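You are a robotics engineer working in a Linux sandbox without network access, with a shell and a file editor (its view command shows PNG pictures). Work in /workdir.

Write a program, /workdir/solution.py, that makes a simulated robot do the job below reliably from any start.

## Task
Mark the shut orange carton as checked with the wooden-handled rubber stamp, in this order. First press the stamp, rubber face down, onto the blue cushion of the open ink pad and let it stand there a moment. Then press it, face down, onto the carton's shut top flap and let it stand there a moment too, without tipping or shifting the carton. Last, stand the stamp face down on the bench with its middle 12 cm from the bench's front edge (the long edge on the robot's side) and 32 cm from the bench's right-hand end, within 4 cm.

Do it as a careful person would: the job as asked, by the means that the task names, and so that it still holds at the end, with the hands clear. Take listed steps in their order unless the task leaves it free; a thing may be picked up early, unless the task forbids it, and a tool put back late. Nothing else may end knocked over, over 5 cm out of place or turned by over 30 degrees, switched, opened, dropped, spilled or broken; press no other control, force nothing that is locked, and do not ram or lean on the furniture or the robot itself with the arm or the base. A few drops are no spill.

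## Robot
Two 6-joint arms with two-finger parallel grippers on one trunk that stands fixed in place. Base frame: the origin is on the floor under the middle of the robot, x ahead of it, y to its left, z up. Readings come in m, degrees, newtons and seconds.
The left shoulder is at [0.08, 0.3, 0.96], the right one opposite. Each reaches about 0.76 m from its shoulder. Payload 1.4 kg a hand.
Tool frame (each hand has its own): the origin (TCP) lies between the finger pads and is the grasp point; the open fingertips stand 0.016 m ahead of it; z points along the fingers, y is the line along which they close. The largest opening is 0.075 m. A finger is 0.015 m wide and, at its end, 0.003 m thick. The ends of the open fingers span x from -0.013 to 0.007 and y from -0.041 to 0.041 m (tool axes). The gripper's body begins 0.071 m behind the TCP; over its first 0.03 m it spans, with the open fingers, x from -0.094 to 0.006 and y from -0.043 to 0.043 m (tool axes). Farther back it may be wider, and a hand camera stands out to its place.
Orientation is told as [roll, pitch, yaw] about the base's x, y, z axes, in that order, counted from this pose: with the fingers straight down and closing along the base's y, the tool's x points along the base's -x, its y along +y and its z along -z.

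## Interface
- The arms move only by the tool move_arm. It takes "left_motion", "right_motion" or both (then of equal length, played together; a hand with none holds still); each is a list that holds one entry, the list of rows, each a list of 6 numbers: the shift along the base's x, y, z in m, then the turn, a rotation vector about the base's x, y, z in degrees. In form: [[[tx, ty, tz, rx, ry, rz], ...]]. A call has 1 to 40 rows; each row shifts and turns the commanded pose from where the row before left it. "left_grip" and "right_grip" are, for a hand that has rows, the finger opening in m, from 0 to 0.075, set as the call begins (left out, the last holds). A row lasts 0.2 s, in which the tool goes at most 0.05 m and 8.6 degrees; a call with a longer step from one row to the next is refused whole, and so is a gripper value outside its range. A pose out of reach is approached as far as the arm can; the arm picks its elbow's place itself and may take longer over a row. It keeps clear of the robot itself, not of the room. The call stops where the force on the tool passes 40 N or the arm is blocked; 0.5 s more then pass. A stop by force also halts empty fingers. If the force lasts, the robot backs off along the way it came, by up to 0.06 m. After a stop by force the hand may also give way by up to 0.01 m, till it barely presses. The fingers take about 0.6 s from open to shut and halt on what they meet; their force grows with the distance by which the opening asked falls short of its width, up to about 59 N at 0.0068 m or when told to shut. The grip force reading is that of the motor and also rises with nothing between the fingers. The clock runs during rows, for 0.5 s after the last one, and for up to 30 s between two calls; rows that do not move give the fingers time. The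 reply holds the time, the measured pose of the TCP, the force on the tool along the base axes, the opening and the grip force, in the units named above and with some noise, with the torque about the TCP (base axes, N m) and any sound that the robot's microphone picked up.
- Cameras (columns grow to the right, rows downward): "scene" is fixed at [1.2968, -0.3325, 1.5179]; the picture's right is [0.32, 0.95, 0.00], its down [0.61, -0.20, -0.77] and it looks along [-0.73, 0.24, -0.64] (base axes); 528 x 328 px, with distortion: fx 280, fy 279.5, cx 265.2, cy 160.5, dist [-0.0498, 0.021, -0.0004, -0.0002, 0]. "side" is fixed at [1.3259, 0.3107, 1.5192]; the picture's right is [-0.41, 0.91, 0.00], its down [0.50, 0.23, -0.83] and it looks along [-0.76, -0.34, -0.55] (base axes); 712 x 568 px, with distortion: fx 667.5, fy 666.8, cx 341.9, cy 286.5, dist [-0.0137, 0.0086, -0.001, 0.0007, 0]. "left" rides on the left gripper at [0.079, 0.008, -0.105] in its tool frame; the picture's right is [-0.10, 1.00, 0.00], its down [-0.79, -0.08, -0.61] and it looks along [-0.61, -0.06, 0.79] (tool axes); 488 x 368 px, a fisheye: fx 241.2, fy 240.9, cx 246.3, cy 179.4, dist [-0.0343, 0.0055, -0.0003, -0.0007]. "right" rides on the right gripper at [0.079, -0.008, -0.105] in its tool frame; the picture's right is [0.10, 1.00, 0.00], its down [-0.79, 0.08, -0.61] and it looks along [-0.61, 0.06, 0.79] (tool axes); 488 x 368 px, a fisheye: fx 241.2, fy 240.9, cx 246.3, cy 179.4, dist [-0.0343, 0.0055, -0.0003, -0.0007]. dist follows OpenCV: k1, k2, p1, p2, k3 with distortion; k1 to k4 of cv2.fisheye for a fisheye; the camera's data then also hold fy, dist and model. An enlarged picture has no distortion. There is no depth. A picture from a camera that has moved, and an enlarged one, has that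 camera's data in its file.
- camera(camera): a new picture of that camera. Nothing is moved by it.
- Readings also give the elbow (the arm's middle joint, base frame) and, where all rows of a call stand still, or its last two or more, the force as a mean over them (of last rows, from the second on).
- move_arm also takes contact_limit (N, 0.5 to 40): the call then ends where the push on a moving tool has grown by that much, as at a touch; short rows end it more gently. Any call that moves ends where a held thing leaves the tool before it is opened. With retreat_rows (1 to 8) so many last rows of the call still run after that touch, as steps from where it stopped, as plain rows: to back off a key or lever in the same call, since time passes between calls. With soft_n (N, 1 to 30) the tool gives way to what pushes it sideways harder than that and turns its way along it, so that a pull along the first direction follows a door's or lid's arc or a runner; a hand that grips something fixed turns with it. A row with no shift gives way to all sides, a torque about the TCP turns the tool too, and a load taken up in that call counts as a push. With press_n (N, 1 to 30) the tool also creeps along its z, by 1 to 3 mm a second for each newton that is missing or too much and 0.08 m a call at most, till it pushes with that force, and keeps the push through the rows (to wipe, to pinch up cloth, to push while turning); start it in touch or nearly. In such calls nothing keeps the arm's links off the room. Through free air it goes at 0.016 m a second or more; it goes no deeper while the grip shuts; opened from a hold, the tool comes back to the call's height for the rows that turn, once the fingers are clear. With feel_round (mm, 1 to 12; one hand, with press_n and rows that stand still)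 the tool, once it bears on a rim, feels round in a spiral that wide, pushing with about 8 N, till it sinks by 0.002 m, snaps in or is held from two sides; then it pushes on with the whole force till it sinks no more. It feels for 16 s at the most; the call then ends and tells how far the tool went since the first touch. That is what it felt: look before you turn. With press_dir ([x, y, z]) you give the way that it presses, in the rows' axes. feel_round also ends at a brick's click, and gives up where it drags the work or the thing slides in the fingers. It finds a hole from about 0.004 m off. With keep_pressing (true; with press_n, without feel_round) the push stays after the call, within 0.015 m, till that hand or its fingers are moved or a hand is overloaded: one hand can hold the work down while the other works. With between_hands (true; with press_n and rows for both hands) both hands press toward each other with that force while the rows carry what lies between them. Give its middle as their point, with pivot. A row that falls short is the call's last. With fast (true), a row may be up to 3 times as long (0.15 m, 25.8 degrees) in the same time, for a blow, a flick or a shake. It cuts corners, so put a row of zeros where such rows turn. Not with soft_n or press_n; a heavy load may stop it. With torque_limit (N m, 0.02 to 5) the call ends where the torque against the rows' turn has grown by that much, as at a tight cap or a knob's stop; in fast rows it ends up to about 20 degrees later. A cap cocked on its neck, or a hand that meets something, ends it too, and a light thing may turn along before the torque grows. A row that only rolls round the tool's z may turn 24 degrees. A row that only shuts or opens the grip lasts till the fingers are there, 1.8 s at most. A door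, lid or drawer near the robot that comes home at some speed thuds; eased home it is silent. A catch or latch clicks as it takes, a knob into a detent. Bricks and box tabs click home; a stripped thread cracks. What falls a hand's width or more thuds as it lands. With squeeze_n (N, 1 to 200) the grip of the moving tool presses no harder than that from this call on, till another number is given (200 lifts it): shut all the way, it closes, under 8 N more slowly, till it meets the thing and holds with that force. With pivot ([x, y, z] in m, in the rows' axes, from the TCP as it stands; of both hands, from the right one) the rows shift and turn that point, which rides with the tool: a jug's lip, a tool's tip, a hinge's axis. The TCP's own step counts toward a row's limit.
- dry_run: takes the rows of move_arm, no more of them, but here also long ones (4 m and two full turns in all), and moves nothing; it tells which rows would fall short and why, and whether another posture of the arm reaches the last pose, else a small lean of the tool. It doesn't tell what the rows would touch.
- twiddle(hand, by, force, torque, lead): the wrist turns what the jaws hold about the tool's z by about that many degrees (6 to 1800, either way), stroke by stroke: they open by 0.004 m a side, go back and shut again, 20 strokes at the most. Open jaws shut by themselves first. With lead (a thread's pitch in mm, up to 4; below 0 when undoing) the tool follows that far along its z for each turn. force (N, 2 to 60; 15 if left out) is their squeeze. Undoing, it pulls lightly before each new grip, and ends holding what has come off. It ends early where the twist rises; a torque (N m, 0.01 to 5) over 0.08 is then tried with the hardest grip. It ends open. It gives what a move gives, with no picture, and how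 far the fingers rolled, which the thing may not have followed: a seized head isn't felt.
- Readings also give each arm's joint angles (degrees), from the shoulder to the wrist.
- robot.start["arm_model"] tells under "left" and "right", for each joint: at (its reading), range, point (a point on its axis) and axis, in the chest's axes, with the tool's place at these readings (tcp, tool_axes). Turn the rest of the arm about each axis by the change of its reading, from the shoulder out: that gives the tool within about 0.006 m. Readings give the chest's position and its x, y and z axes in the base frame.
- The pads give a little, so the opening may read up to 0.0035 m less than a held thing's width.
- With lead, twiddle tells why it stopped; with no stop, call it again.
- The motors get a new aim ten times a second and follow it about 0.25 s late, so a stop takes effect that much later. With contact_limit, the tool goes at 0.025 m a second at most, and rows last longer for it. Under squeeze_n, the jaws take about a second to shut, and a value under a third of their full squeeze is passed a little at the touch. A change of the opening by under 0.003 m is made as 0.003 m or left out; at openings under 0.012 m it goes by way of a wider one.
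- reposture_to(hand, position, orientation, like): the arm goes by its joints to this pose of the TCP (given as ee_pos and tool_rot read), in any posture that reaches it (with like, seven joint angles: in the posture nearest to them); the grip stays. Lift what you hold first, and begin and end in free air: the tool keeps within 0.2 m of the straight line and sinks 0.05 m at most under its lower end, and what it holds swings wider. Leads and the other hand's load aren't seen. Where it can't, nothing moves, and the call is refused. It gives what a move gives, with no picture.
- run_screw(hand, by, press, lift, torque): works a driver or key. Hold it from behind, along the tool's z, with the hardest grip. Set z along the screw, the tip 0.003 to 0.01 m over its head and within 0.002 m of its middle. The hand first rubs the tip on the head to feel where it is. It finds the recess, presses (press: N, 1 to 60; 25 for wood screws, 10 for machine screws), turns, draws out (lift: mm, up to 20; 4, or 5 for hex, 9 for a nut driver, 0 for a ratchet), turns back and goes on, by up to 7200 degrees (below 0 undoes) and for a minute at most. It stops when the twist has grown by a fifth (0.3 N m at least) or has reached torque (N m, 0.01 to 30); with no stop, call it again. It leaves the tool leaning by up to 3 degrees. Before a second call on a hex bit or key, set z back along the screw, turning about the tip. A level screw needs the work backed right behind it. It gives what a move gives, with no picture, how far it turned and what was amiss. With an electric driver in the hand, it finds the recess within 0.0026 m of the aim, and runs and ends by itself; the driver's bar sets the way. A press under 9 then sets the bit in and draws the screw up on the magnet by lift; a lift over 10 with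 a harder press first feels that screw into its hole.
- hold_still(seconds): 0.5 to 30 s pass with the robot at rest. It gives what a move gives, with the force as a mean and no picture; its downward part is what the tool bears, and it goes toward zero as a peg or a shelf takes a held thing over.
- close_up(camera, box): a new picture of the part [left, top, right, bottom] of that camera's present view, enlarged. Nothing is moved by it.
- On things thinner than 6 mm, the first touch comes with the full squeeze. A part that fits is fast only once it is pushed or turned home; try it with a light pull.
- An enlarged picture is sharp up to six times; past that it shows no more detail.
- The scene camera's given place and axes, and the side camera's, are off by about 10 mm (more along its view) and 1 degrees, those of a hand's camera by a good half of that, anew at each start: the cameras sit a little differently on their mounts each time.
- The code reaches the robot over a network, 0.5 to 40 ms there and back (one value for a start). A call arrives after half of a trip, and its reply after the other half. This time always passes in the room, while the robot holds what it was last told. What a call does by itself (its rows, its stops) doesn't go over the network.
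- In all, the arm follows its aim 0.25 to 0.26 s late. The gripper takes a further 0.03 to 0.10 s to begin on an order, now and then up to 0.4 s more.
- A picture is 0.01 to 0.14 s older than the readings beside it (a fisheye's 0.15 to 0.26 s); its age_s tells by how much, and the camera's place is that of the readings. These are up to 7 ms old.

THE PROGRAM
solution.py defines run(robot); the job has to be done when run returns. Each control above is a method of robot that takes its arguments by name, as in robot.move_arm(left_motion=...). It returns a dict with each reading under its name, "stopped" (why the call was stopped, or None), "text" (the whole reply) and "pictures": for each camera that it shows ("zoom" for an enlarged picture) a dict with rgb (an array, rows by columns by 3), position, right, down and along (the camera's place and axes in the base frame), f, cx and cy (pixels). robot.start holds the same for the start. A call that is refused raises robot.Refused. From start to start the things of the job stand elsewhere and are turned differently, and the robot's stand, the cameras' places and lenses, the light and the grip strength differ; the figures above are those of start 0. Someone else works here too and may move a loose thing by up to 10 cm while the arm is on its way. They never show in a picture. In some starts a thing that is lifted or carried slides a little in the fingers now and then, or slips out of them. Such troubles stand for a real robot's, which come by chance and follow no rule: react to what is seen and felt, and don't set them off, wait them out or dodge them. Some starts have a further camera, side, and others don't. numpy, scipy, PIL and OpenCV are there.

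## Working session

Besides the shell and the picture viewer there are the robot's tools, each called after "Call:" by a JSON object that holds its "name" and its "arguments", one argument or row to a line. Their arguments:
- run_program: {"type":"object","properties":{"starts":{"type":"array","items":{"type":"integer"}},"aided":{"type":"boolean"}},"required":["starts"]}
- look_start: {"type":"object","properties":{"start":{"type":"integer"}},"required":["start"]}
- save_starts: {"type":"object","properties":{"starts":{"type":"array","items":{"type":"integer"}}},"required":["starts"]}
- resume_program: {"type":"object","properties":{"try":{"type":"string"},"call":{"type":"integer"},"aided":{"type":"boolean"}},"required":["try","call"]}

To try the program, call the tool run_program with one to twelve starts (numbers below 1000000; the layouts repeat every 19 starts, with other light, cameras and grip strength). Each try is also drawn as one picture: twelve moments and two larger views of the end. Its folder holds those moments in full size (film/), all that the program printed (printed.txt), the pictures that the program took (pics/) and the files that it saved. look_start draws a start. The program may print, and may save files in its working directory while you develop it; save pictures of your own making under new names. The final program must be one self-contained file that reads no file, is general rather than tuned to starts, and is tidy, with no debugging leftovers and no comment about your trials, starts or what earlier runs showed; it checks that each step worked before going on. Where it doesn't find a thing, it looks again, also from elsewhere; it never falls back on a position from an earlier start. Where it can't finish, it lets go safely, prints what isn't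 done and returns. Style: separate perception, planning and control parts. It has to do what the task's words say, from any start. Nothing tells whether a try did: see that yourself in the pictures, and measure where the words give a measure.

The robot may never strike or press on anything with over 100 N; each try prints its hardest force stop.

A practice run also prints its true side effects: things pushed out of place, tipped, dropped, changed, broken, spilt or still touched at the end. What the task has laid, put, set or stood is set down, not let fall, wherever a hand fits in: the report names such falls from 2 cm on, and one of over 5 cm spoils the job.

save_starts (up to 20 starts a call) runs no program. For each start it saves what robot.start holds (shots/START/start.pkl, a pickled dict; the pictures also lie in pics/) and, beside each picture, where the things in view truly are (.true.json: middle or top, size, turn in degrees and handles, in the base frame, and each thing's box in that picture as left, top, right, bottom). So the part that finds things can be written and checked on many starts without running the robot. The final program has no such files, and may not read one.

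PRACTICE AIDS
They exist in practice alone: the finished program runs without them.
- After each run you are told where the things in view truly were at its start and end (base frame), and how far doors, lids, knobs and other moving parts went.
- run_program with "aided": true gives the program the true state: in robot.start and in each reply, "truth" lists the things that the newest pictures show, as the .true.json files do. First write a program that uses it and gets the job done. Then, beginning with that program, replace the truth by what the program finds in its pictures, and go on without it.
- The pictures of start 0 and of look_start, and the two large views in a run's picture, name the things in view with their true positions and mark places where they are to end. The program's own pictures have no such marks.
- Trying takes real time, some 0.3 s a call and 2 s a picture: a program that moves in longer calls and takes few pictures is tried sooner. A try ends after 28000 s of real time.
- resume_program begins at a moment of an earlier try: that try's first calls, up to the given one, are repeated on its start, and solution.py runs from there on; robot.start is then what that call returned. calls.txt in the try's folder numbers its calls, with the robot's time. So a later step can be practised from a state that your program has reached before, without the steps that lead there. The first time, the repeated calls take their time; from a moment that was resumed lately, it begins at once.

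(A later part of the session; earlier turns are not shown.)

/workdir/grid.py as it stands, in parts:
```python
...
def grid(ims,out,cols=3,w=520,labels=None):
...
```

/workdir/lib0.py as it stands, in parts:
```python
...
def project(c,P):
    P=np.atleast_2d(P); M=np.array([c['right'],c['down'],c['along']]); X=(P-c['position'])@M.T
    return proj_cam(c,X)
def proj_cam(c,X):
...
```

Call:
{"name": "run_program", "arguments": {
  "starts": [1,2,4,5,6,11],
  "aided": true
}}

```text
start 1: the program ran to its end; ended at 36 s after 39 calls; force stops 0; side effects: none; picture: runs/005_start1/film.png
truly, at the start (base frame, m): rubber stamp middle [0.543, 0.223, 0.799], turned -178.0 degrees; ink pad top [0.647, 0.022, 0.774], turned -151.0 degrees; carton flap middle [0.497, -0.16, 0.95], turned to -0.0 degrees (shut 0.0, open 150.0); packing bench top [0.66, 0.0, 0.76], turned -90.0 degrees; fan carton middle [0.5, -0.16, 0.855], turned -90.0 degrees; trim strip middle [0.665, 0.24, 0.801], turned 0.0 degrees; trim strip middle [0.665, 0.415, 0.801], turned 0.0 degrees; finished hand fan middle [0.676, 0.24, 0.783], turned 0.0 degrees; finished hand fan middle [0.676, 0.415, 0.783], turned 0.0 degrees; batch card middle [0.67, -0.17, 0.76], turned -90.0 degrees; fan head middle [0.764, 0.24, 0.788], turned to 0.0 degrees (shut 0.0, open 80.0); fan impeller middle [0.765, 0.408, 0.788], turned to 0.0 degrees (shut 0.0, open 360.0); fan head middle [0.764, 0.415, 0.788], turned to 0.0 degrees (shut 0.0, open 80.0); ink pad middle [0.664, -0.01, 0.768], turned -151.0 degrees; battery cell middle [0.805, 0.345, 0.792], turned -90.0 degrees
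truly, at the end (base frame, m): rubber stamp middle [0.543, 0.223, 0.799], turned -178.0 degrees; ink pad top [0.647, 0.022, 0.774], turned -151.0 degrees; carton flap middle [0.497, -0.16, 0.95], turned to -0.0 degrees (shut 0.0, open 150.0); packing bench top [0.66, 0.0, 0.76], turned -90.0 degrees; trim strip middle [0.665, 0.24, 0.801], turned 0.0 degrees; finished hand fan middle [0.676, 0.24, 0.783], turned 0.0 degrees; trim strip middle [0.665, 0.415, 0.801], turned 0.0 degrees; finished hand fan middle [0.676, 0.415, 0.783], turned 0.0 degrees; fan head middle [0.764, 0.24, 0.788], turned to 0.0 degrees (shut 0.0, open 80.0); ink pad middle [0.664, -0.01, 0.768], turned -151.0 degrees; fan head middle [0.764, 0.415, 0.788], turned to 0.0 degrees (shut 0.0, open 80.0); battery cell middle [0.805, 0.345, 0.792], turned -90.0 degrees; battery cell middle [0.832, 0.338, 0.792], turned -90.0 degrees; fan carton middle [0.5, -0.16, 0.855], turned -90.0 degrees; handle shell middle [0.815, 0.425, 0.766], turned -86.0 degrees; battery cell middle [0.858, 0.35, 0.792], turned -90.0 degrees
truly, parts that move: carton flap turns from 0 (shut) to 150 (open) degrees: -0 at the start, -0 to -0 on the way, -0 at the end; fan head turns from 0 (shut) to 80 (open) degrees: 0 at the start, 0 to 0 on the way, 0 at the end; fan impeller turns from 0 (shut) to 360 (open) degrees: 0 at the start, 0 to 0 on the way, 0 at the end; fan head turns from 0 (shut) to 80 (open) degrees: 0 at the start, 0 to 0 on the way, 0 at the end; fan impeller turns from 0 (shut) to 360 (open) degrees: 0 at the start, 0 to 0 on the way, 0 at the end; fan impeller turns from 0 (shut) to 360 (open) degrees: 0 at the start, 0 to 0 on the way, 0 at the end; fan head turns from 0 (shut) to 80 (open) degrees: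 0 at the start, 0 to 0 on the way, 0 at the end

start 2: the program ran to its end; ended at 37 s after 39 calls; force stops 0; side effects: none; picture: runs/005_start2/film.png
truly, at the start (base frame, m): rubber stamp middle [0.449, 0.188, 0.799], turned 124.0 degrees; ink pad top [0.668, 0.036, 0.774], turned 131.0 degrees; carton flap middle [0.497, -0.21, 0.95], turned to -0.0 degrees (shut 0.0, open 150.0); packing bench top [0.66, -0.05, 0.76], turned -90.0 degrees; fan carton middle [0.5, -0.21, 0.855], turned -90.0 degrees; trim strip middle [0.665, 0.365, 0.801], turned 0.0 degrees; trim strip middle [0.665, 0.19, 0.801], turned 0.0 degrees; finished hand fan middle [0.676, 0.365, 0.783], turned 0.0 degrees; finished hand fan middle [0.676, 0.19, 0.783], turned 0.0 degrees; fan impeller middle [0.765, 0.358, 0.788], turned to 0.0 degrees (shut 0.0, open 360.0); fan head middle [0.764, 0.365, 0.788], turned to 0.0 degrees (shut 0.0, open 80.0); fan head middle [0.764, 0.19, 0.788], turned to 0.0 degrees (shut 0.0, open 80.0); ink pad middle [0.641, 0.012, 0.768], turned 131.0 degrees; batch card middle [0.67, -0.22, 0.76], turned -90.0 degrees; battery cell middle [0.805, 0.295, 0.792], turned -90.0 degrees; handle shell middle [0.815, 0.375, 0.766], turned -86.0 degrees
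truly, at the end (base frame, m): rubber stamp middle [0.449, 0.188, 0.799], turned 124.0 degrees; ink pad top [0.668, 0.036, 0.774], turned 131.0 degrees; carton flap middle [0.497, -0.21, 0.95], turned to -0.0 degrees (shut 0.0, open 150.0); packing bench top [0.66, -0.05, 0.76], turned -90.0 degrees; trim strip middle [0.665, 0.19, 0.801], turned 0.0 degrees; finished hand fan middle [0.676, 0.19, 0.783], turned 0.0 degrees; trim strip middle [0.665, 0.365, 0.801], turned 0.0 degrees; ink pad middle [0.641, 0.012, 0.768], turned 131.0 degrees; finished hand fan middle [0.676, 0.365, 0.783], turned 0.0 degrees; fan head middle [0.764, 0.19, 0.788], turned to 0.0 degrees (shut 0.0, open 80.0); fan impeller middle [0.765, 0.183, 0.788], turned to 0.0 degrees (shut 0.0, open 360.0); fan carton middle [0.5, -0.21, 0.855], turned -90.0 degrees; fan head middle [0.764, 0.365, 0.788], turned to 0.0 degrees (shut 0.0, open 80.0); battery cell middle [0.805, 0.295, 0.792], turned -90.0 degrees; battery cell middle [0.832, 0.288, 0.792], turned -90.0 degrees
truly, parts that move: carton flap turns from 0 (shut) to 150 (open) degrees: -0 at the start, -0 to -0 on the way, -0 at the end; fan impeller turns from 0 (shut) to 360 (open) degrees: 0 at the start, 0 to 0 on the way, 0 at the end; fan head turns from 0 (shut) to 80 (open) degrees: 0 at the start, 0 to 0 on the way, 0 at the end; fan head turns from 0 (shut) to 80 (open) degrees: 0 at the start, 0 to 0 on the way, 0 at the end; fan impeller turns from 0 (shut) to 360 (open) degrees: 0 at the start, 0 to 0 on the way, 0 at the end; fan impeller turns from 0 (shut) to 360 (open) degrees: 0 at the start, 0 to 0 on the way, 0 at the end; fan head turns from 0 (shut) to 80 (open) degrees: 0 at the start, 0 to 0 on the way,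 0 at the end

start 4: the program ran to its end; ended at 35 s after 39 calls; force stops 0; side effects: none; picture: runs/005_start4/film.png
truly, at the start (base frame, m): rubber stamp middle [0.329, 0.178, 0.799], turned -144.0 degrees; ink pad top [0.7, -0.049, 0.774], turned 15.0 degrees; carton flap middle [0.447, -0.16, 0.95], turned to -0.0 degrees (shut 0.0, open 150.0); packing bench top [0.61, 0.0, 0.76], turned -90.0 degrees; fan carton middle [0.45, -0.16, 0.855], turned -90.0 degrees; trim strip middle [0.615, 0.24, 0.801], turned 0.0 degrees; trim strip middle [0.615, 0.415, 0.801], turned 0.0 degrees; finished hand fan middle [0.626, 0.24, 0.783], turned 0.0 degrees; finished hand fan middle [0.626, 0.415, 0.783], turned 0.0 degrees; batch card middle [0.62, -0.17, 0.76], turned -90.0 degrees; fan head middle [0.714, 0.24, 0.788], turned to 0.0 degrees (shut 0.0, open 80.0); fan impeller middle [0.715, 0.408, 0.788], turned to 0.0 degrees (shut 0.0, open 360.0); fan head middle [0.714, 0.415, 0.788], turned to 0.0 degrees (shut 0.0, open 80.0); battery cell middle [0.755, 0.345, 0.792], turned -90.0 degrees; battery cell middle [0.782, 0.338, 0.792], turned -90.0 degrees; handle shell middle [0.765, 0.425, 0.766], turned -86.0 degrees
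truly, at the end (base frame, m): rubber stamp middle [0.329, 0.178, 0.799], turned -144.0 degrees; ink pad top [0.7, -0.049, 0.774], turned 15.0 degrees; carton flap middle [0.447, -0.16, 0.95], turned to -0.0 degrees (shut 0.0, open 150.0); packing bench top [0.61, 0.0, 0.76], turned -90.0 degrees; fan carton middle [0.45, -0.16, 0.855], turned -90.0 degrees; trim strip middle [0.615, 0.24, 0.801], turned 0.0 degrees
truly, parts that move: carton flap turns from 0 (shut) to 150 (open) degrees: -0 at the start, -0 to -0 on the way, -0 at the end; fan head turns from 0 (shut) to 80 (open) degrees: 0 at the start, 0 to 0 on the way, 0 at the end; fan impeller turns from 0 (shut) to 360 (open) degrees: 0 at the start, 0 to 0 on the way, 0 at the end; fan head turns from 0 (shut) to 80 (open) degrees: 0 at the start, 0 to 0 on the way, 0 at the end; fan impeller turns from 0 (shut) to 360 (open) degrees: 0 at the start, 0 to 0 on the way, 0 at the end; fan impeller turns from 0 (shut) to 360 (open) degrees: 0 at the start, 0 to 0 on the way, 0 at the end; fan head turns from 0 (shut) to 80 (open) degrees: 0 at the start, 0 to 0 on the way, 0 at the end

start 5: the program ran to its end; ended at 35 s after 39 calls; force stops 0; side effects: none; picture: runs/005_start5/film.png
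truly, at the start (base frame, m): rubber stamp middle [0.535, 0.061, 0.799], turned 110.0 degrees; ink pad top [0.719, -0.038, 0.774], turned 73.0 degrees; carton flap middle [0.497, -0.16, 0.95], turned to -0.0 degrees (shut 0.0, open 150.0); packing bench top [0.66, 0.0, 0.76], turned -90.0 degrees; fan carton middle [0.5, -0.16, 0.855], turned -90.0 degrees; trim strip middle [0.665, 0.24, 0.801], turned 0.0 degrees; trim strip middle [0.665, 0.415, 0.801], turned 0.0 degrees; finished hand fan middle [0.676, 0.24, 0.783], turned 0.0 degrees; finished hand fan middle [0.676, 0.415, 0.783], turned 0.0 degrees; batch card middle [0.67, -0.17, 0.76], turned -90.0 degrees; fan head middle [0.764, 0.24, 0.788], turned to 0.0 degrees (shut 0.0, open 80.0); fan impeller middle [0.765, 0.408, 0.788], turned to 0.0 degrees (shut 0.0, open 360.0); fan head middle [0.764, 0.415, 0.788], turned to 0.0 degrees (shut 0.0, open 80.0); battery cell middle [0.805, 0.345, 0.792], turned -90.0 degrees; ink pad middle [0.684, -0.028, 0.768], turned 73.0 degrees; battery cell middle [0.832, 0.338, 0.792], turned -90.0 degrees
truly, at the end (base frame, m): rubber stamp middle [0.537, 0.062, 0.799], turned 106.0 degrees; ink pad top [0.719, -0.038, 0.774], turned 73.0 degrees; carton flap middle [0.497, -0.16, 0.95], turned to -0.0 degrees (shut 0.0, open 150.0); packing bench top [0.66, 0.0, 0.76], turned -90.0 degrees; trim strip middle [0.665, 0.24, 0.801], turned 0.0 degrees; fan carton middle [0.5, -0.16, 0.855], turned -90.0 degrees; finished hand fan middle [0.676, 0.24, 0.783], turned 0.0 degrees; ink pad middle [0.684, -0.028, 0.768], turned 73.0 degrees; fan head middle [0.764, 0.24, 0.788], turned to 0.0 degrees (shut 0.0, open 80.0); batch card middle [0.67, -0.17, 0.76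], turned -90.0 degrees; trim strip middle [0.665, 0.415, 0.801], turned 0.0 degrees; top pedestal drawer middle [0.563, 0.0, 0.503], slid to 0.0 (shut 0.0, open 0.455); finished hand fan middle [0.676, 0.415, 0.783], turned 0.0 degrees; battery cell middle [0.805, 0.345, 0.792], turned -90.0 degrees; fan impeller middle [0.765, 0.408, 0.788], turned to 0.0 degrees (shut 0.0, open 360.0); battery cell middle [0.832, 0.338, 0.792], turned -90.0 degrees
truly, parts that move: carton flap turns from 0 (shut) to 150 (open) degrees: -0 at the start, -0 to -0 on the way, -0 at the end; fan head turns from 0 (shut) to 80 (open) degrees: 0 at the start, 0 to 0 on the way, 0 at the end; fan impeller turns from 0 (shut) to 360 (open) degrees: 0 at the start, 0 to 0 on the way, 0 at the end; fan head turns from 0 (shut) to 80 (open) degrees: 0 at the start, 0 to 0 on the way, 0 at the end; fan impeller turns from 0 (shut) to 360 (open) degrees: 0 at the start, 0 to 0 on the way, 0 at the end; fan impeller turns from 0 (shut) to 360 (open) degrees: 0 at the start, 0 to 0 on the way, 0 at the end; fan head turns from 0 (shut) to 80 (open) degrees: 0 at the start, 0 to 0 on the way, 0 at the end; top pedestal drawer slides from 0 (shut) to 455 (open) mm: 0 at the start, 0 to 0 on the way, 0 at the end

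start 6: the program ran to its end; ended at 37 s after 39 calls; force stops 0; side effects: none; picture: runs/005_start6/film.png
truly, at the start (base frame, m): rubber stamp middle [0.555, 0.186, 0.799], turned 39.0 degrees; ink pad top [0.76, 0.111, 0.774], turned 46.0 degrees; carton flap middle [0.547, -0.11, 0.95], turned to -0.0 degrees (shut 0.0, open 150.0); packing bench top [0.71, 0.05, 0.76], turned -90.0 degrees; fan carton middle [0.55, -0.11, 0.855], turned -90.0 degrees; trim strip middle [0.715, 0.29, 0.801], turned 0.0 degrees; finished hand fan middle [0.726, 0.29, 0.783], turned 0.0 degrees; trim strip middle [0.715, 0.465, 0.801], turned 0.0 degrees; finished hand fan middle [0.726, 0.465, 0.783], turned 0.0 degrees; batch card middle [0.72, -0.12, 0.76], turned -90.0 degrees; ink pad middle [0.734, 0.136, 0.768], turned 46.0 degrees; fan head middle [0.814, 0.29, 0.788], turned to 0.0 degrees (shut 0.0, open 80.0); fan impeller middle [0.815, 0.283, 0.788], turned to 0.0 degrees (shut 0.0, open 360.0)
truly, at the end (base frame, m): rubber stamp middle [0.556, 0.184, 0.799], turned 42.0 degrees; ink pad top [0.76, 0.111, 0.774], turned 46.0 degrees; carton flap middle [0.547, -0.11, 0.95], turned to -0.0 degrees (shut 0.0, open 150.0); packing bench top [0.71, 0.05, 0.76], turned -90.0 degrees; trim strip middle [0.715, 0.29, 0.801], turned 0.0 degrees; finished hand fan middle [0.726, 0.29, 0.783], turned 0.0 degrees; ink pad middle [0.734, 0.136, 0.768], turned 46.0 degrees; fan carton middle [0.55, -0.11, 0.855], turned -90.0 degrees; fan impeller middle [0.815, 0.283, 0.788], turned to 0.0 degrees (shut 0.0, open 360.0); fan head middle [0.814, 0.29, 0.788], turned to 0.0 degrees (shut 0.0, open 80.0); trim strip middle [0.715, 0.465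, 0.801], turned 0.0 degrees; finished hand fan middle [0.726, 0.465, 0.783], turned 0.0 degrees; batch card middle [0.72, -0.12, 0.76], turned -90.0 degrees; top pedestal drawer middle [0.613, 0.05, 0.503], slid to 0.0 (shut 0.0, open 0.455); battery cell middle [0.855, 0.395, 0.792], turned -90.0 degrees; fan impeller middle [0.815, 0.458, 0.788], turned to 0.0 degrees (shut 0.0, open 360.0)
truly, parts that move: carton flap turns from 0 (shut) to 150 (open) degrees: -0 at the start, -0 to -0 on the way, -0 at the end; fan head turns from 0 (shut) to 80 (open) degrees: 0 at the start, 0 to 0 on the way, 0 at the end; fan impeller turns from 0 (shut) to 360 (open) degrees: 0 at the start, 0 to 0 on the way, 0 at the end; fan impeller turns from 0 (shut) to 360 (open) degrees: 0 at the start, 0 to 0 on the way, 0 at the end; fan head turns from 0 (shut) to 80 (open) degrees: 0 at the start, 0 to 0 on the way, 0 at the end; fan impeller turns from 0 (shut) to 360 (open) degrees: 0 at the start, 0 to 0 on the way, 0 at the end; fan head turns from 0 (shut) to 80 (open) degrees: 0 at the start, 0 to 0 on the way, 0 at the end; top pedestal drawer slides from 0 (shut) to 455 (open) mm: 0 at the start, 0 to 0 on the way, 0 at the end

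start 11: the program ran to its end; ended at 36 s after 39 calls; force stops 0; side effects: none; picture: runs/005_start11/film.png
truly, at the start (base frame, m): rubber stamp middle [0.523, -0.013, 0.799], turned -71.0 degrees; ink pad top [0.71, -0.063, 0.774], turned -26.0 degrees; carton flap middle [0.547, -0.21, 0.95], turned to -0.0 degrees (shut 0.0, open 150.0); packing bench top [0.71, -0.05, 0.76], turned -90.0 degrees; fan carton middle [0.55, -0.21, 0.855], turned -90.0 degrees; trim strip middle [0.715, 0.365, 0.801], turned 0.0 degrees; trim strip middle [0.715, 0.19, 0.801], turned 0.0 degrees; finished hand fan middle [0.726, 0.365, 0.783], turned 0.0 degrees; batch card middle [0.72, -0.22, 0.76], turned -90.0 degrees; finished hand fan middle [0.726, 0.19, 0.783], turned 0.0 degrees; ink pad middle [0.726, -0.03, 0.768], turned -26.0 degrees; fan impeller middle [0.815, 0.358, 0.788], turned to 0.0 degrees (shut 0.0, open 360.0); fan head middle [0.814, 0.365, 0.788], turned to 0.0 degrees (shut 0.0, open 80.0); fan head middle [0.814, 0.19, 0.788], turned to 0.0 degrees (shut 0.0, open 80.0)
truly, at the end (base frame, m): rubber stamp middle [0.523, -0.013, 0.799], turned -71.0 degrees; ink pad top [0.71, -0.063, 0.774], turned -26.0 degrees; carton flap middle [0.547, -0.21, 0.95], turned to -0.0 degrees (shut 0.0, open 150.0); packing bench top [0.71, -0.05, 0.76], turned -90.0 degrees; fan carton middle [0.55, -0.21, 0.855], turned -90.0 degrees; ink pad middle [0.726, -0.03, 0.768], turned -26.0 degrees; trim strip middle [0.715, 0.19, 0.801], turned 0.0 degrees; finished hand fan middle [0.726, 0.19, 0.783], turned 0.0 degrees; batch card middle [0.72, -0.22, 0.76], turned -90.0 degrees; fan impeller middle [0.815, 0.183, 0.788],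 turned to 0.0 degrees (shut 0.0, open 360.0); fan head middle [0.814, 0.19, 0.788], turned to 0.0 degrees (shut 0.0, open 80.0); top pedestal drawer middle [0.613, -0.05, 0.503], slid to 0.0 (shut 0.0, open 0.455); trim strip middle [0.715, 0.365, 0.801], turned 0.0 degrees; finished hand fan middle [0.726, 0.365, 0.783], turned 0.0 degrees
truly, parts that move: carton flap turns from 0 (shut) to 150 (open) degrees: -0 at the start, -0 to -0 on the way, -0 at the end; fan impeller turns from 0 (shut) to 360 (open) degrees: 0 at the start, 0 to 0 on the way, 0 at the end; fan head turns from 0 (shut) to 80 (open) degrees: 0 at the start, 0 to 0 on the way, 0 at the end; fan head turns from 0 (shut) to 80 (open) degrees: 0 at the start, 0 to 0 on the way, 0 at the end; fan impeller turns from 0 (shut) to 360 (open) degrees: 0 at the start, 0 to 0 on the way, 0 at the end; fan impeller turns from 0 (shut) to 360 (open) degrees: 0 at the start, 0 to 0 on the way, 0 at the end; fan head turns from 0 (shut) to 80 (open) degrees: 0 at the start, 0 to 0 on the way, 0 at the end; top pedestal drawer slides from 0 (shut) to 455 (open) mm: 0 at the start, 0 to 0 on the way, 0 at the end
```

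```bash
cd /workdir; python3 - <<'E'
import pickle; from grid import grid
ims=[];lab=[]
for s in (2,4,11):
    L=pickle.load(open(f'runs/005_start{s}/log.pkl','rb'))
    for e in L:
        if e['tag'] in ('corner1','survey','survey0','survey1','carton60','pad70','stamp55','tipsz') and e['cam']!='scene' and not(e['tag']=='tipsz' and e['cam']=='right'):
            ims.append(e['pic']['rgb'][:,:,::-1].copy()); lab.append(f"{s} {e['cam']} {e['tag']}")
grid(ims[:16],'v/a.png',4,400,lab)
E
```

```text
(no output)
```

View /workdir/v/a.png

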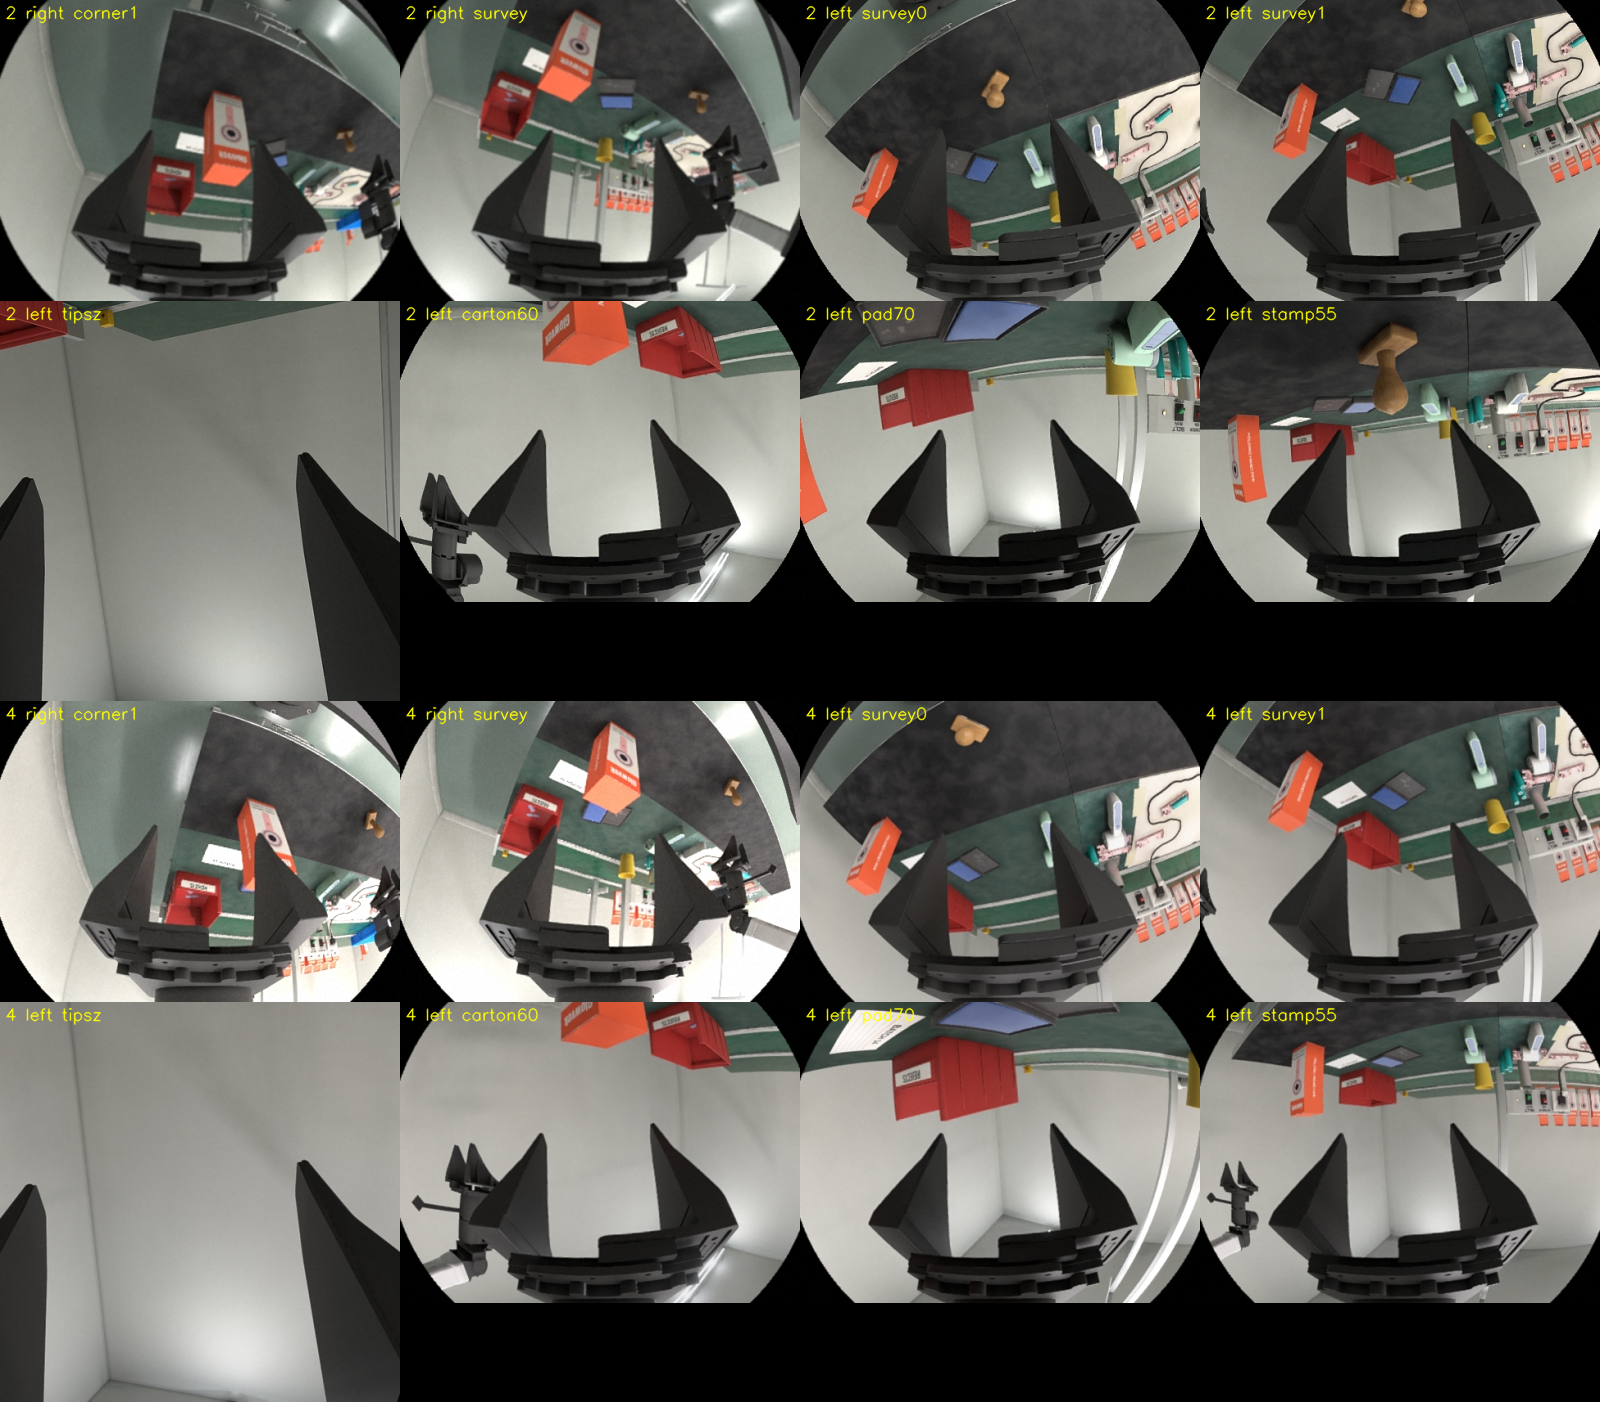

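Call:
{"name": "save_starts", "arguments": {
  "starts": [20,21,22,23,24,25,26,27,28,29,30,31,32,33,34,35,36,37,38,39]
}}

```text
shots/20: start.pkl, pics/000_scene.true.json, pics/000_right.true.json, pics/000_left.true.json, pics/000_side.true.json
shots/21: start.pkl, pics/000_scene.true.json, pics/000_right.true.json, pics/000_left.true.json, pics/000_side.true.json
shots/22: start.pkl, pics/000_scene.true.json, pics/000_right.true.json, pics/000_left.true.json, pics/000_side.true.json
shots/23: start.pkl, pics/000_scene.true.json, pics/000_right.true.json, pics/000_left.true.json, pics/000_side.true.json
shots/24: start.pkl, pics/000_scene.true.json, pics/000_right.true.json, pics/000_left.true.json, pics/000_side.true.json
shots/25: start.pkl, pics/000_scene.true.json, pics/000_right.true.json, pics/000_left.true.json, pics/000_side.true.json
shots/26: start.pkl, pics/000_scene.true.json, pics/000_right.true.json, pics/000_left.true.json, pics/000_side.true.json
shots/27: start.pkl, pics/000_scene.true.json, pics/000_right.true.json, pics/000_left.true.json, pics/000_side.true.json
shots/28: start.pkl, pics/000_scene.true.json, pics/000_right.true.json, pics/000_left.true.json, pics/000_side.true.json
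shots/29: start.pkl, pics/000_scene.true.json, pics/000_right.true.json, pics/000_left.true.json, pics/000_side.true.json
shots/30: start.pkl, pics/000_scene.true.json, pics/000_right.true.json, pics/000_left.true.json, pics/000_side.true.json
shots/31: start.pkl, pics/000_scene.true.json, pics/000_right.true.json, pics/000_left.true.json, pics/000_side.true.json
shots/32: start.pkl, pics/000_scene.true.json, pics/000_right.true.json, pics/000_left.true.json, pics/000_side.true.json
shots/33: start.pkl, pics/000_scene.true.json, pics/000_right.true.json, pics/000_left.true.json, pics/000_side.true.json
shots/34: start.pkl, pics/000_scene.true.json, pics/000_right.true.json, pics/000_left.true.json, pics/000_side.true.json
shots/35: start.pkl, pics/000_scene.true.json, pics/000_right.true.json, pics/000_left.true.json, pics/000_side.true.json
shots/36: start.pkl, pics/000_scene.true.json, pics/000_right.true.json, pics/000_left.true.json, pics/000_side.true.json
shots/37: start.pkl, pics/000_scene.true.json, pics/000_right.true.json, pics/000_left.true.json, pics/000_side.true.json
shots/38: start.pkl, pics/000_scene.true.json, pics/000_right.true.json, pics/000_left.true.json, pics/000_side.true.json
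shots/39: start.pkl, pics/000_scene.true.json, pics/000_right.true.json, pics/000_left.true.json, pics/000_side.true.json
```

```bash
cd /workdir; cat > stats.py <<'E'
from lib0 import *
import matplotlib
E
cat > stats.py <<'E'
from lib0 import *
from collections import defaultdict
S=defaultdict(list); cast=[]
print([ (s,len(pickle.load(open(f'shots/{s}/start.pkl','rb'))['pictures'])) for s in range(40) if len(pickle.load(open(f'shots/{s}/start.pkl','rb'))['pictures'])<4])
for s in range(40):
    d=pickle.load(open(f'shots/{s}/start.pkl','rb'))
    for cam,c in d['pictures'].items():
        rgb=cv2.GaussianBlur(c['rgb'].astype(np.float32)/255,(0,0),0.7); hsv=cv2.cvtColor(rgb,cv2.COLOR_RGB2HSV); H=(hsv[...,0]+30)%360-30
        g=(hsv[...,1]<.2)&(hsv[...,2]>.1)&(hsv[...,2]<.9); m=np.median(rgb[g]/rgb[g].mean(1)[:,None],0); cast.append(m)
        for t in json.load(open(f'shots/{s}/pics/000_{cam}.true.json'))['things']:
            if 'box' not in t or t['name'] not in('rubber stamp','fan carton','ink pad'): continue
            l,u,r,b=[max(0,x) for x in t['box']]; h=H[u:b,l:r]; sa=hsv[u:b,l:r,1]; v=hsv[u:b,l:r,2]
            k=(sa>.25)&(v>.12)&((h>190)&(h<260) if t['name']=='ink pad' else (h<45)&(h>3))
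            k=cv2.erode(k.astype(np.uint8),np.ones((3,3)))>0 if k.size else k
            if k.sum()>25: S[t['name']].append(np.r_[np.percentile(h[k],[5,50,95]),np.percentile(sa[k],[5,50,95]),np.percentile(v[k],[5,50,95])])
np.set_printoptions(precision=2,suppress=True,linewidth=150)
print('cast',np.percentile(cast,[0,5,50,95,100],axis=0))
for k,v in S.items(): print(k,len(v)); print(np.percentile(v,[0,3,50,97,100],axis=0))
E
python3 stats.py
```

```text
[]
cast [[0.89 0.99 0.92]
 [0.92 1.   0.94]
 [1.   1.02 0.99]
 [1.05 1.05 1.06]
 [1.08 1.07 1.09]]
rubber stamp 141
[[11.18 25.4  27.11  0.27  0.36  0.42  0.14  0.22  0.34]
 [23.24 26.61 28.76  0.3   0.39  0.52  0.17  0.27  0.42]
 [27.97 30.   31.81  0.37  0.48  0.6   0.23  0.4   0.57]
 [31.27 33.27 35.39  0.45  0.57  0.69  0.36  0.55  0.74]
 [32.19 34.61 39.08  0.48  0.57  0.73  0.54  0.83  1.  ]]
fan carton 160
[[ 3.37  9.32 10.46  0.3   0.54  0.65  0.19  0.39  0.6 ]
 [ 8.19 10.36 11.08  0.33  0.6   0.69  0.25  0.43  0.69]
 [10.51 11.66 12.71  0.5   0.7   0.75  0.37  0.68  0.91]
 [12.12 13.24 26.73  0.55  0.76  0.79  0.56  0.99  1.  ]
 [12.58 18.83 34.12  0.57  0.77  0.81  0.67  1.    1.  ]]
ink pad 117
[[216.46 218.39 219.14   0.27   0.28   0.29   0.26   0.4    0.41]
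 [219.17 220.05 220.76   0.3    0.34   0.35   0.3    0.44   0.47]
 [221.16 222.14 223.5    0.43   0.53   0.56   0.4    0.56   0.58]
 [225.12 226.13 227.43   0.52   0.63   0.67   0.58   0.72   0.74]
 [227.08 228.13 229.36   0.57   0.67   0.7    0.73   0.92   0.94]]
```

```bash
cd /workdir; cat > p0.py <<'E'
from lib0 import *
def unit(v): v=np.asarray(v,float); return v/np.linalg.norm(v,axis=-1,keepdims=True)
def rv(v): return cv2.Rodrigues(np.asarray(v,float))[0]
def rz(a): return rv([0,0,a])
def cam_rays(c,uv):
    uv=np.asarray(uv,float).reshape(-1,2); x=np.c_[(uv[:,0]-c['cx'])/c['f'],(uv[:,1]-c['cy'])/c.get('fy',c['f'])]
    if c.get('model')=='fisheye':
        d=np.maximum(np.linalg.norm(x,axis=1),1e-9); th=d.copy()
        for _ in range(8): th=d/np.polyval(np.r_[c['dist'][::-1],1],th**2)
        return np.c_[x*(np.sin(th)/d)[:,None],np.cos(th)]
    if c.get('model')=='radial': x=cv2.undistortPoints(x[:,None],np.eye(3),np.array(c['dist']))[:,0]
    return unit(np.c_[x,np.ones(len(x))])
def balanced(rgb):
    im=cv2.GaussianBlur(rgb.astype(np.float32)/255,(0,0),0.6); hsv=cv2.cvtColor(im,cv2.COLOR_RGB2HSV)
    g=im[(hsv[...,1]<.2)&(hsv[...,2]>.1)&(hsv[...,2]<.9)]
    w=np.median(g[:,0]/g[:,2]) if len(g)>500 else 1
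    return im*np.array([w**-.5,1,w**.5],np.float32)
COL={'stamp':(20,40,.28,1),'carton':(5.5,18,.4,1),'pad':(208,238,.17,-1)}
def mask(rgb,name):
    im=balanced(rgb); hsv=cv2.cvtColor(im,cv2.COLOR_RGB2HSV); lo,hi,sat,sg=COL[name]
    ch=sg*(im[...,0]-im[...,2])
    m=((hsv[...,0]>lo)&(hsv[...,0]<hi)&(hsv[...,1]>sat)&(ch>.035)).astype(np.uint8)
    k=np.ones((5,5),np.uint8)
    m=((cv2.erode(m,k)>0)|((m>0)&(ch>.5*cv2.dilate(ch*m,k)))).astype(np.uint8)
    return cv2.morphologyEx(m,cv2.MORPH_OPEN,np.ones((3,3),np.uint8))
def edge_points(m):
    m=m>0; a=np.argwhere(m[:,1:]!=m[:,:-1])+[0,.5]; b=np.argwhere(m[1:]!=m[:-1])+[.5,0]
    return np.vstack([a,b])[:,::-1]
def box(hx,hy,z0,z1): return np.array([[x,y,z] for x in(-hx,hx) for y in(-hy,hy) for z in(z0,z1)])
def rbox(hx,hy,z0,z1,r):
    return np.vstack([box(hx-r*(1-a),hy-r*(1-b),z0+r*(1-c),z1-r*(1-c)) for a,b,c in unit([[1,0,0],[0,1,0],[0,0,1],[1,1,0],[1,0,1],[0,1,1]])])
def lathe(pr):
    a=np.linspace(0,2*np.pi,20,endpoint=False); return np.vstack([np.c_[r*np.cos(a),r*np.sin(a),0*a+z] for z,r in pr])
def hull_dist(poly,pts):
    h=cv2.convexHull(poly.astype(np.float32),returnPoints=False)[:,0]; h=poly[h]; e=np.roll(h,-1,0)-h
    n=np.c_[e[:,1],-e[:,0]]/(np.linalg.norm(e,axis=1)[:,None]+1e-12)
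    return (pts@n.T-(n*h).sum(1)).max(1)
class Outline:
    def __init__(s,c,m,convex,n=160):
        uv=edge_points(m); d=cam_rays(c,uv); z=unit(d.mean(0)); x=unit(np.cross([0,1,0],z)); s.B=np.array([x,np.cross(z,x),z]); s.f=c['f']
        p=s.flat(d); keep=np.ones(len(p),bool)
        if convex: keep=hull_dist(p,p)>-2
        if c.get('model')=='fisheye': keep&=d[:,2]>np.cos(1.02)
        k=np.flatnonzero(keep); k=k[np.linspace(0,len(k)-1,min(n,len(k))).astype(int)]; s.p=p[k]; s.uv=uv[k]
    def flat(s,X): X=X@s.B.T; return s.f*X[:,:2]/np.maximum(X[:,2:],1e-3)
    def res(s,parts,R,t): return np.min([hull_dist(s.flat(P@R.T+t),s.p) for P in parts],0)
def solve(fun,x0,sig,scales=(30,12,6,3,2,1.5,1.5,1.2,1.2,1.2,1.2),mu=None):
    x=np.array(x0,float); mu=x.copy() if mu is None else mu; sig=np.array(sig,float)
    for sc in scales:
        r=fun(x); J=np.array([(fun(x+1e-4*e)-r)/1e-4 for e in np.eye(len(x))]).T
        w=1/(1+(r/np.where(r>0,2*sc,sc))**2)*0.5/max(1,sc/2)**2
        H=J.T@(w[:,None]*J)+np.diag(sig**-2.); x=x-np.linalg.solve(H,J.T@(w*r)+(x-mu)/sig**2)
    return x,fun(x),np.sqrt(np.diag(np.linalg.inv(H)))
def near_blob(m,uv,gap=0):
    n,lab,st,cen=cv2.connectedComponentsWithStats(m); best=None
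    for i in range(1,n):
        if st[i,4]<40: continue
        d=np.linalg.norm(np.argwhere(lab==i)[:,::-1]-uv,axis=1).min()-np.sqrt(st[i,4])*.3
        if best is None or d<best[0]: best=(d,i)
    return None if best is None or best[0]>25 else (lab==best[1]).astype(np.uint8)
def draw(c,parts,R,t,im,o=None,k=1):
    for P in parts:
        X=P@R.T+t; h=cv2.convexHull((X[:,:2]/X[:,2:]).astype(np.float32),returnPoints=False)[:,0]; X=X[h]
        X=np.vstack([np.linspace(a,b,5) for a,b in zip(X,np.roll(X,-1,0))]); cv2.polylines(im,[((proj_cam(c,X)*k+(k-1)/2)*16).astype(np.int32)],True,(0,255,0),1,cv2.LINE_AA,4)
    if o is not None:
        for u in o.uv: cv2.circle(im,tuple(int(v) for v in u*k+(k-1)/2+.5),1,(255,0,255),-1)
E
cat > prof.py <<'E'
from p0 import *; from grid import grid
L=pickle.load(open('runs/004_start0/log.pkl','rb')); O=pickle.load(open('runs/002_start0/out.pkl','rb'))
pics=[L[3]['pic'],L[5]['pic'],L[7]['pic'],L[8]['pic'],O[0]['pictures']['zoom'],O[4]['pictures']['zoom']]
Z=[.040,.050,.057,.063,.069,.074]
def model(g):
    z0,z1,r,rb,zn,rn=g[:6]
    return [rbox(.031,.016,z0,z1,r),lathe([(z1-.001,rb),(zn,rn)]),lathe([(zn,rn)]+list(zip(Z,g[6:]))+[(.078,.0005)])]
g0=np.array([.004,.019,.003,.0085,.036,.007,.008,.012,.0148,.0155,.0135,.009])
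outs=[]
for c in pics:
    m=near_blob(mask(c['rgb'],'stamp'),project(c,[.396,.196,.81])[0]); outs.append(Outline(c,m,False,400))
def pose(c,d):
    M=np.array([c['right'],c['down'],c['along']]); return M@rv(d[:3])@rz(np.radians(32)),M@(np.array([.396,.196,.76])+d[3:]-c['position'])
D=[]
for c,o in zip(pics,outs): D.append(solve(lambda d:o.res(model(g0),*pose(c,d)),np.zeros(6),[.05]*3+[.01]*3,scales=(100,50,30,20,10,5,3,3,3))[0])
def fun(x): return np.concatenate([o.res(model(x[:12]),*pose(c,x[12+6*i:18+6*i])) for i,(c,o) in enumerate(zip(pics,outs))])
x,r,sd=solve(fun,np.r_[g0,np.ravel(D)],[.0005]+[.003]*11+([.03]*3+[.01]*3)*6,scales=(5,3,3,2,2,2,2,2),mu=np.r_[g0,np.zeros(36)])
np.set_printoptions(precision=1,suppress=True); print(x[:12]*1000); print(x[12:].reshape(-1,6)*([57.3]*3+[1000]*3)); print(np.median(abs(r)))
ims=[]
for i,(c,o) in enumerate(zip(pics,outs)):
    im=c['rgb'][:,:,::-1].copy(); draw(c,model(x[:12]),*pose(c,x[12+6*i:18+6*i]),im,o); ims.append(im)
grid(ims,'v/a.png',3,488)
E
python3 prof.py
```

```text
[ 5.1 18.9  3.9  8.9 37.   7.   7.3 12.  15.  15.8 14.9 11. ]
[[-0.6  0.4  0.8 -4.7  5.2 -4.3]
 [-0.6 -0.1  1.9 -1.9  4.5 -5.9]
 [-0.6 -0.1  2.1 -1.7  3.6 -5.7]
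 [-0.3  0.7 -1.8  4.9  3.4 10.4]
 [-0.4  0.5 -1.7  5.4  3.3 10.6]
 [ 1.2  1.   0.9 -3.2  7.3  0.4]]
0.58975912439859
```

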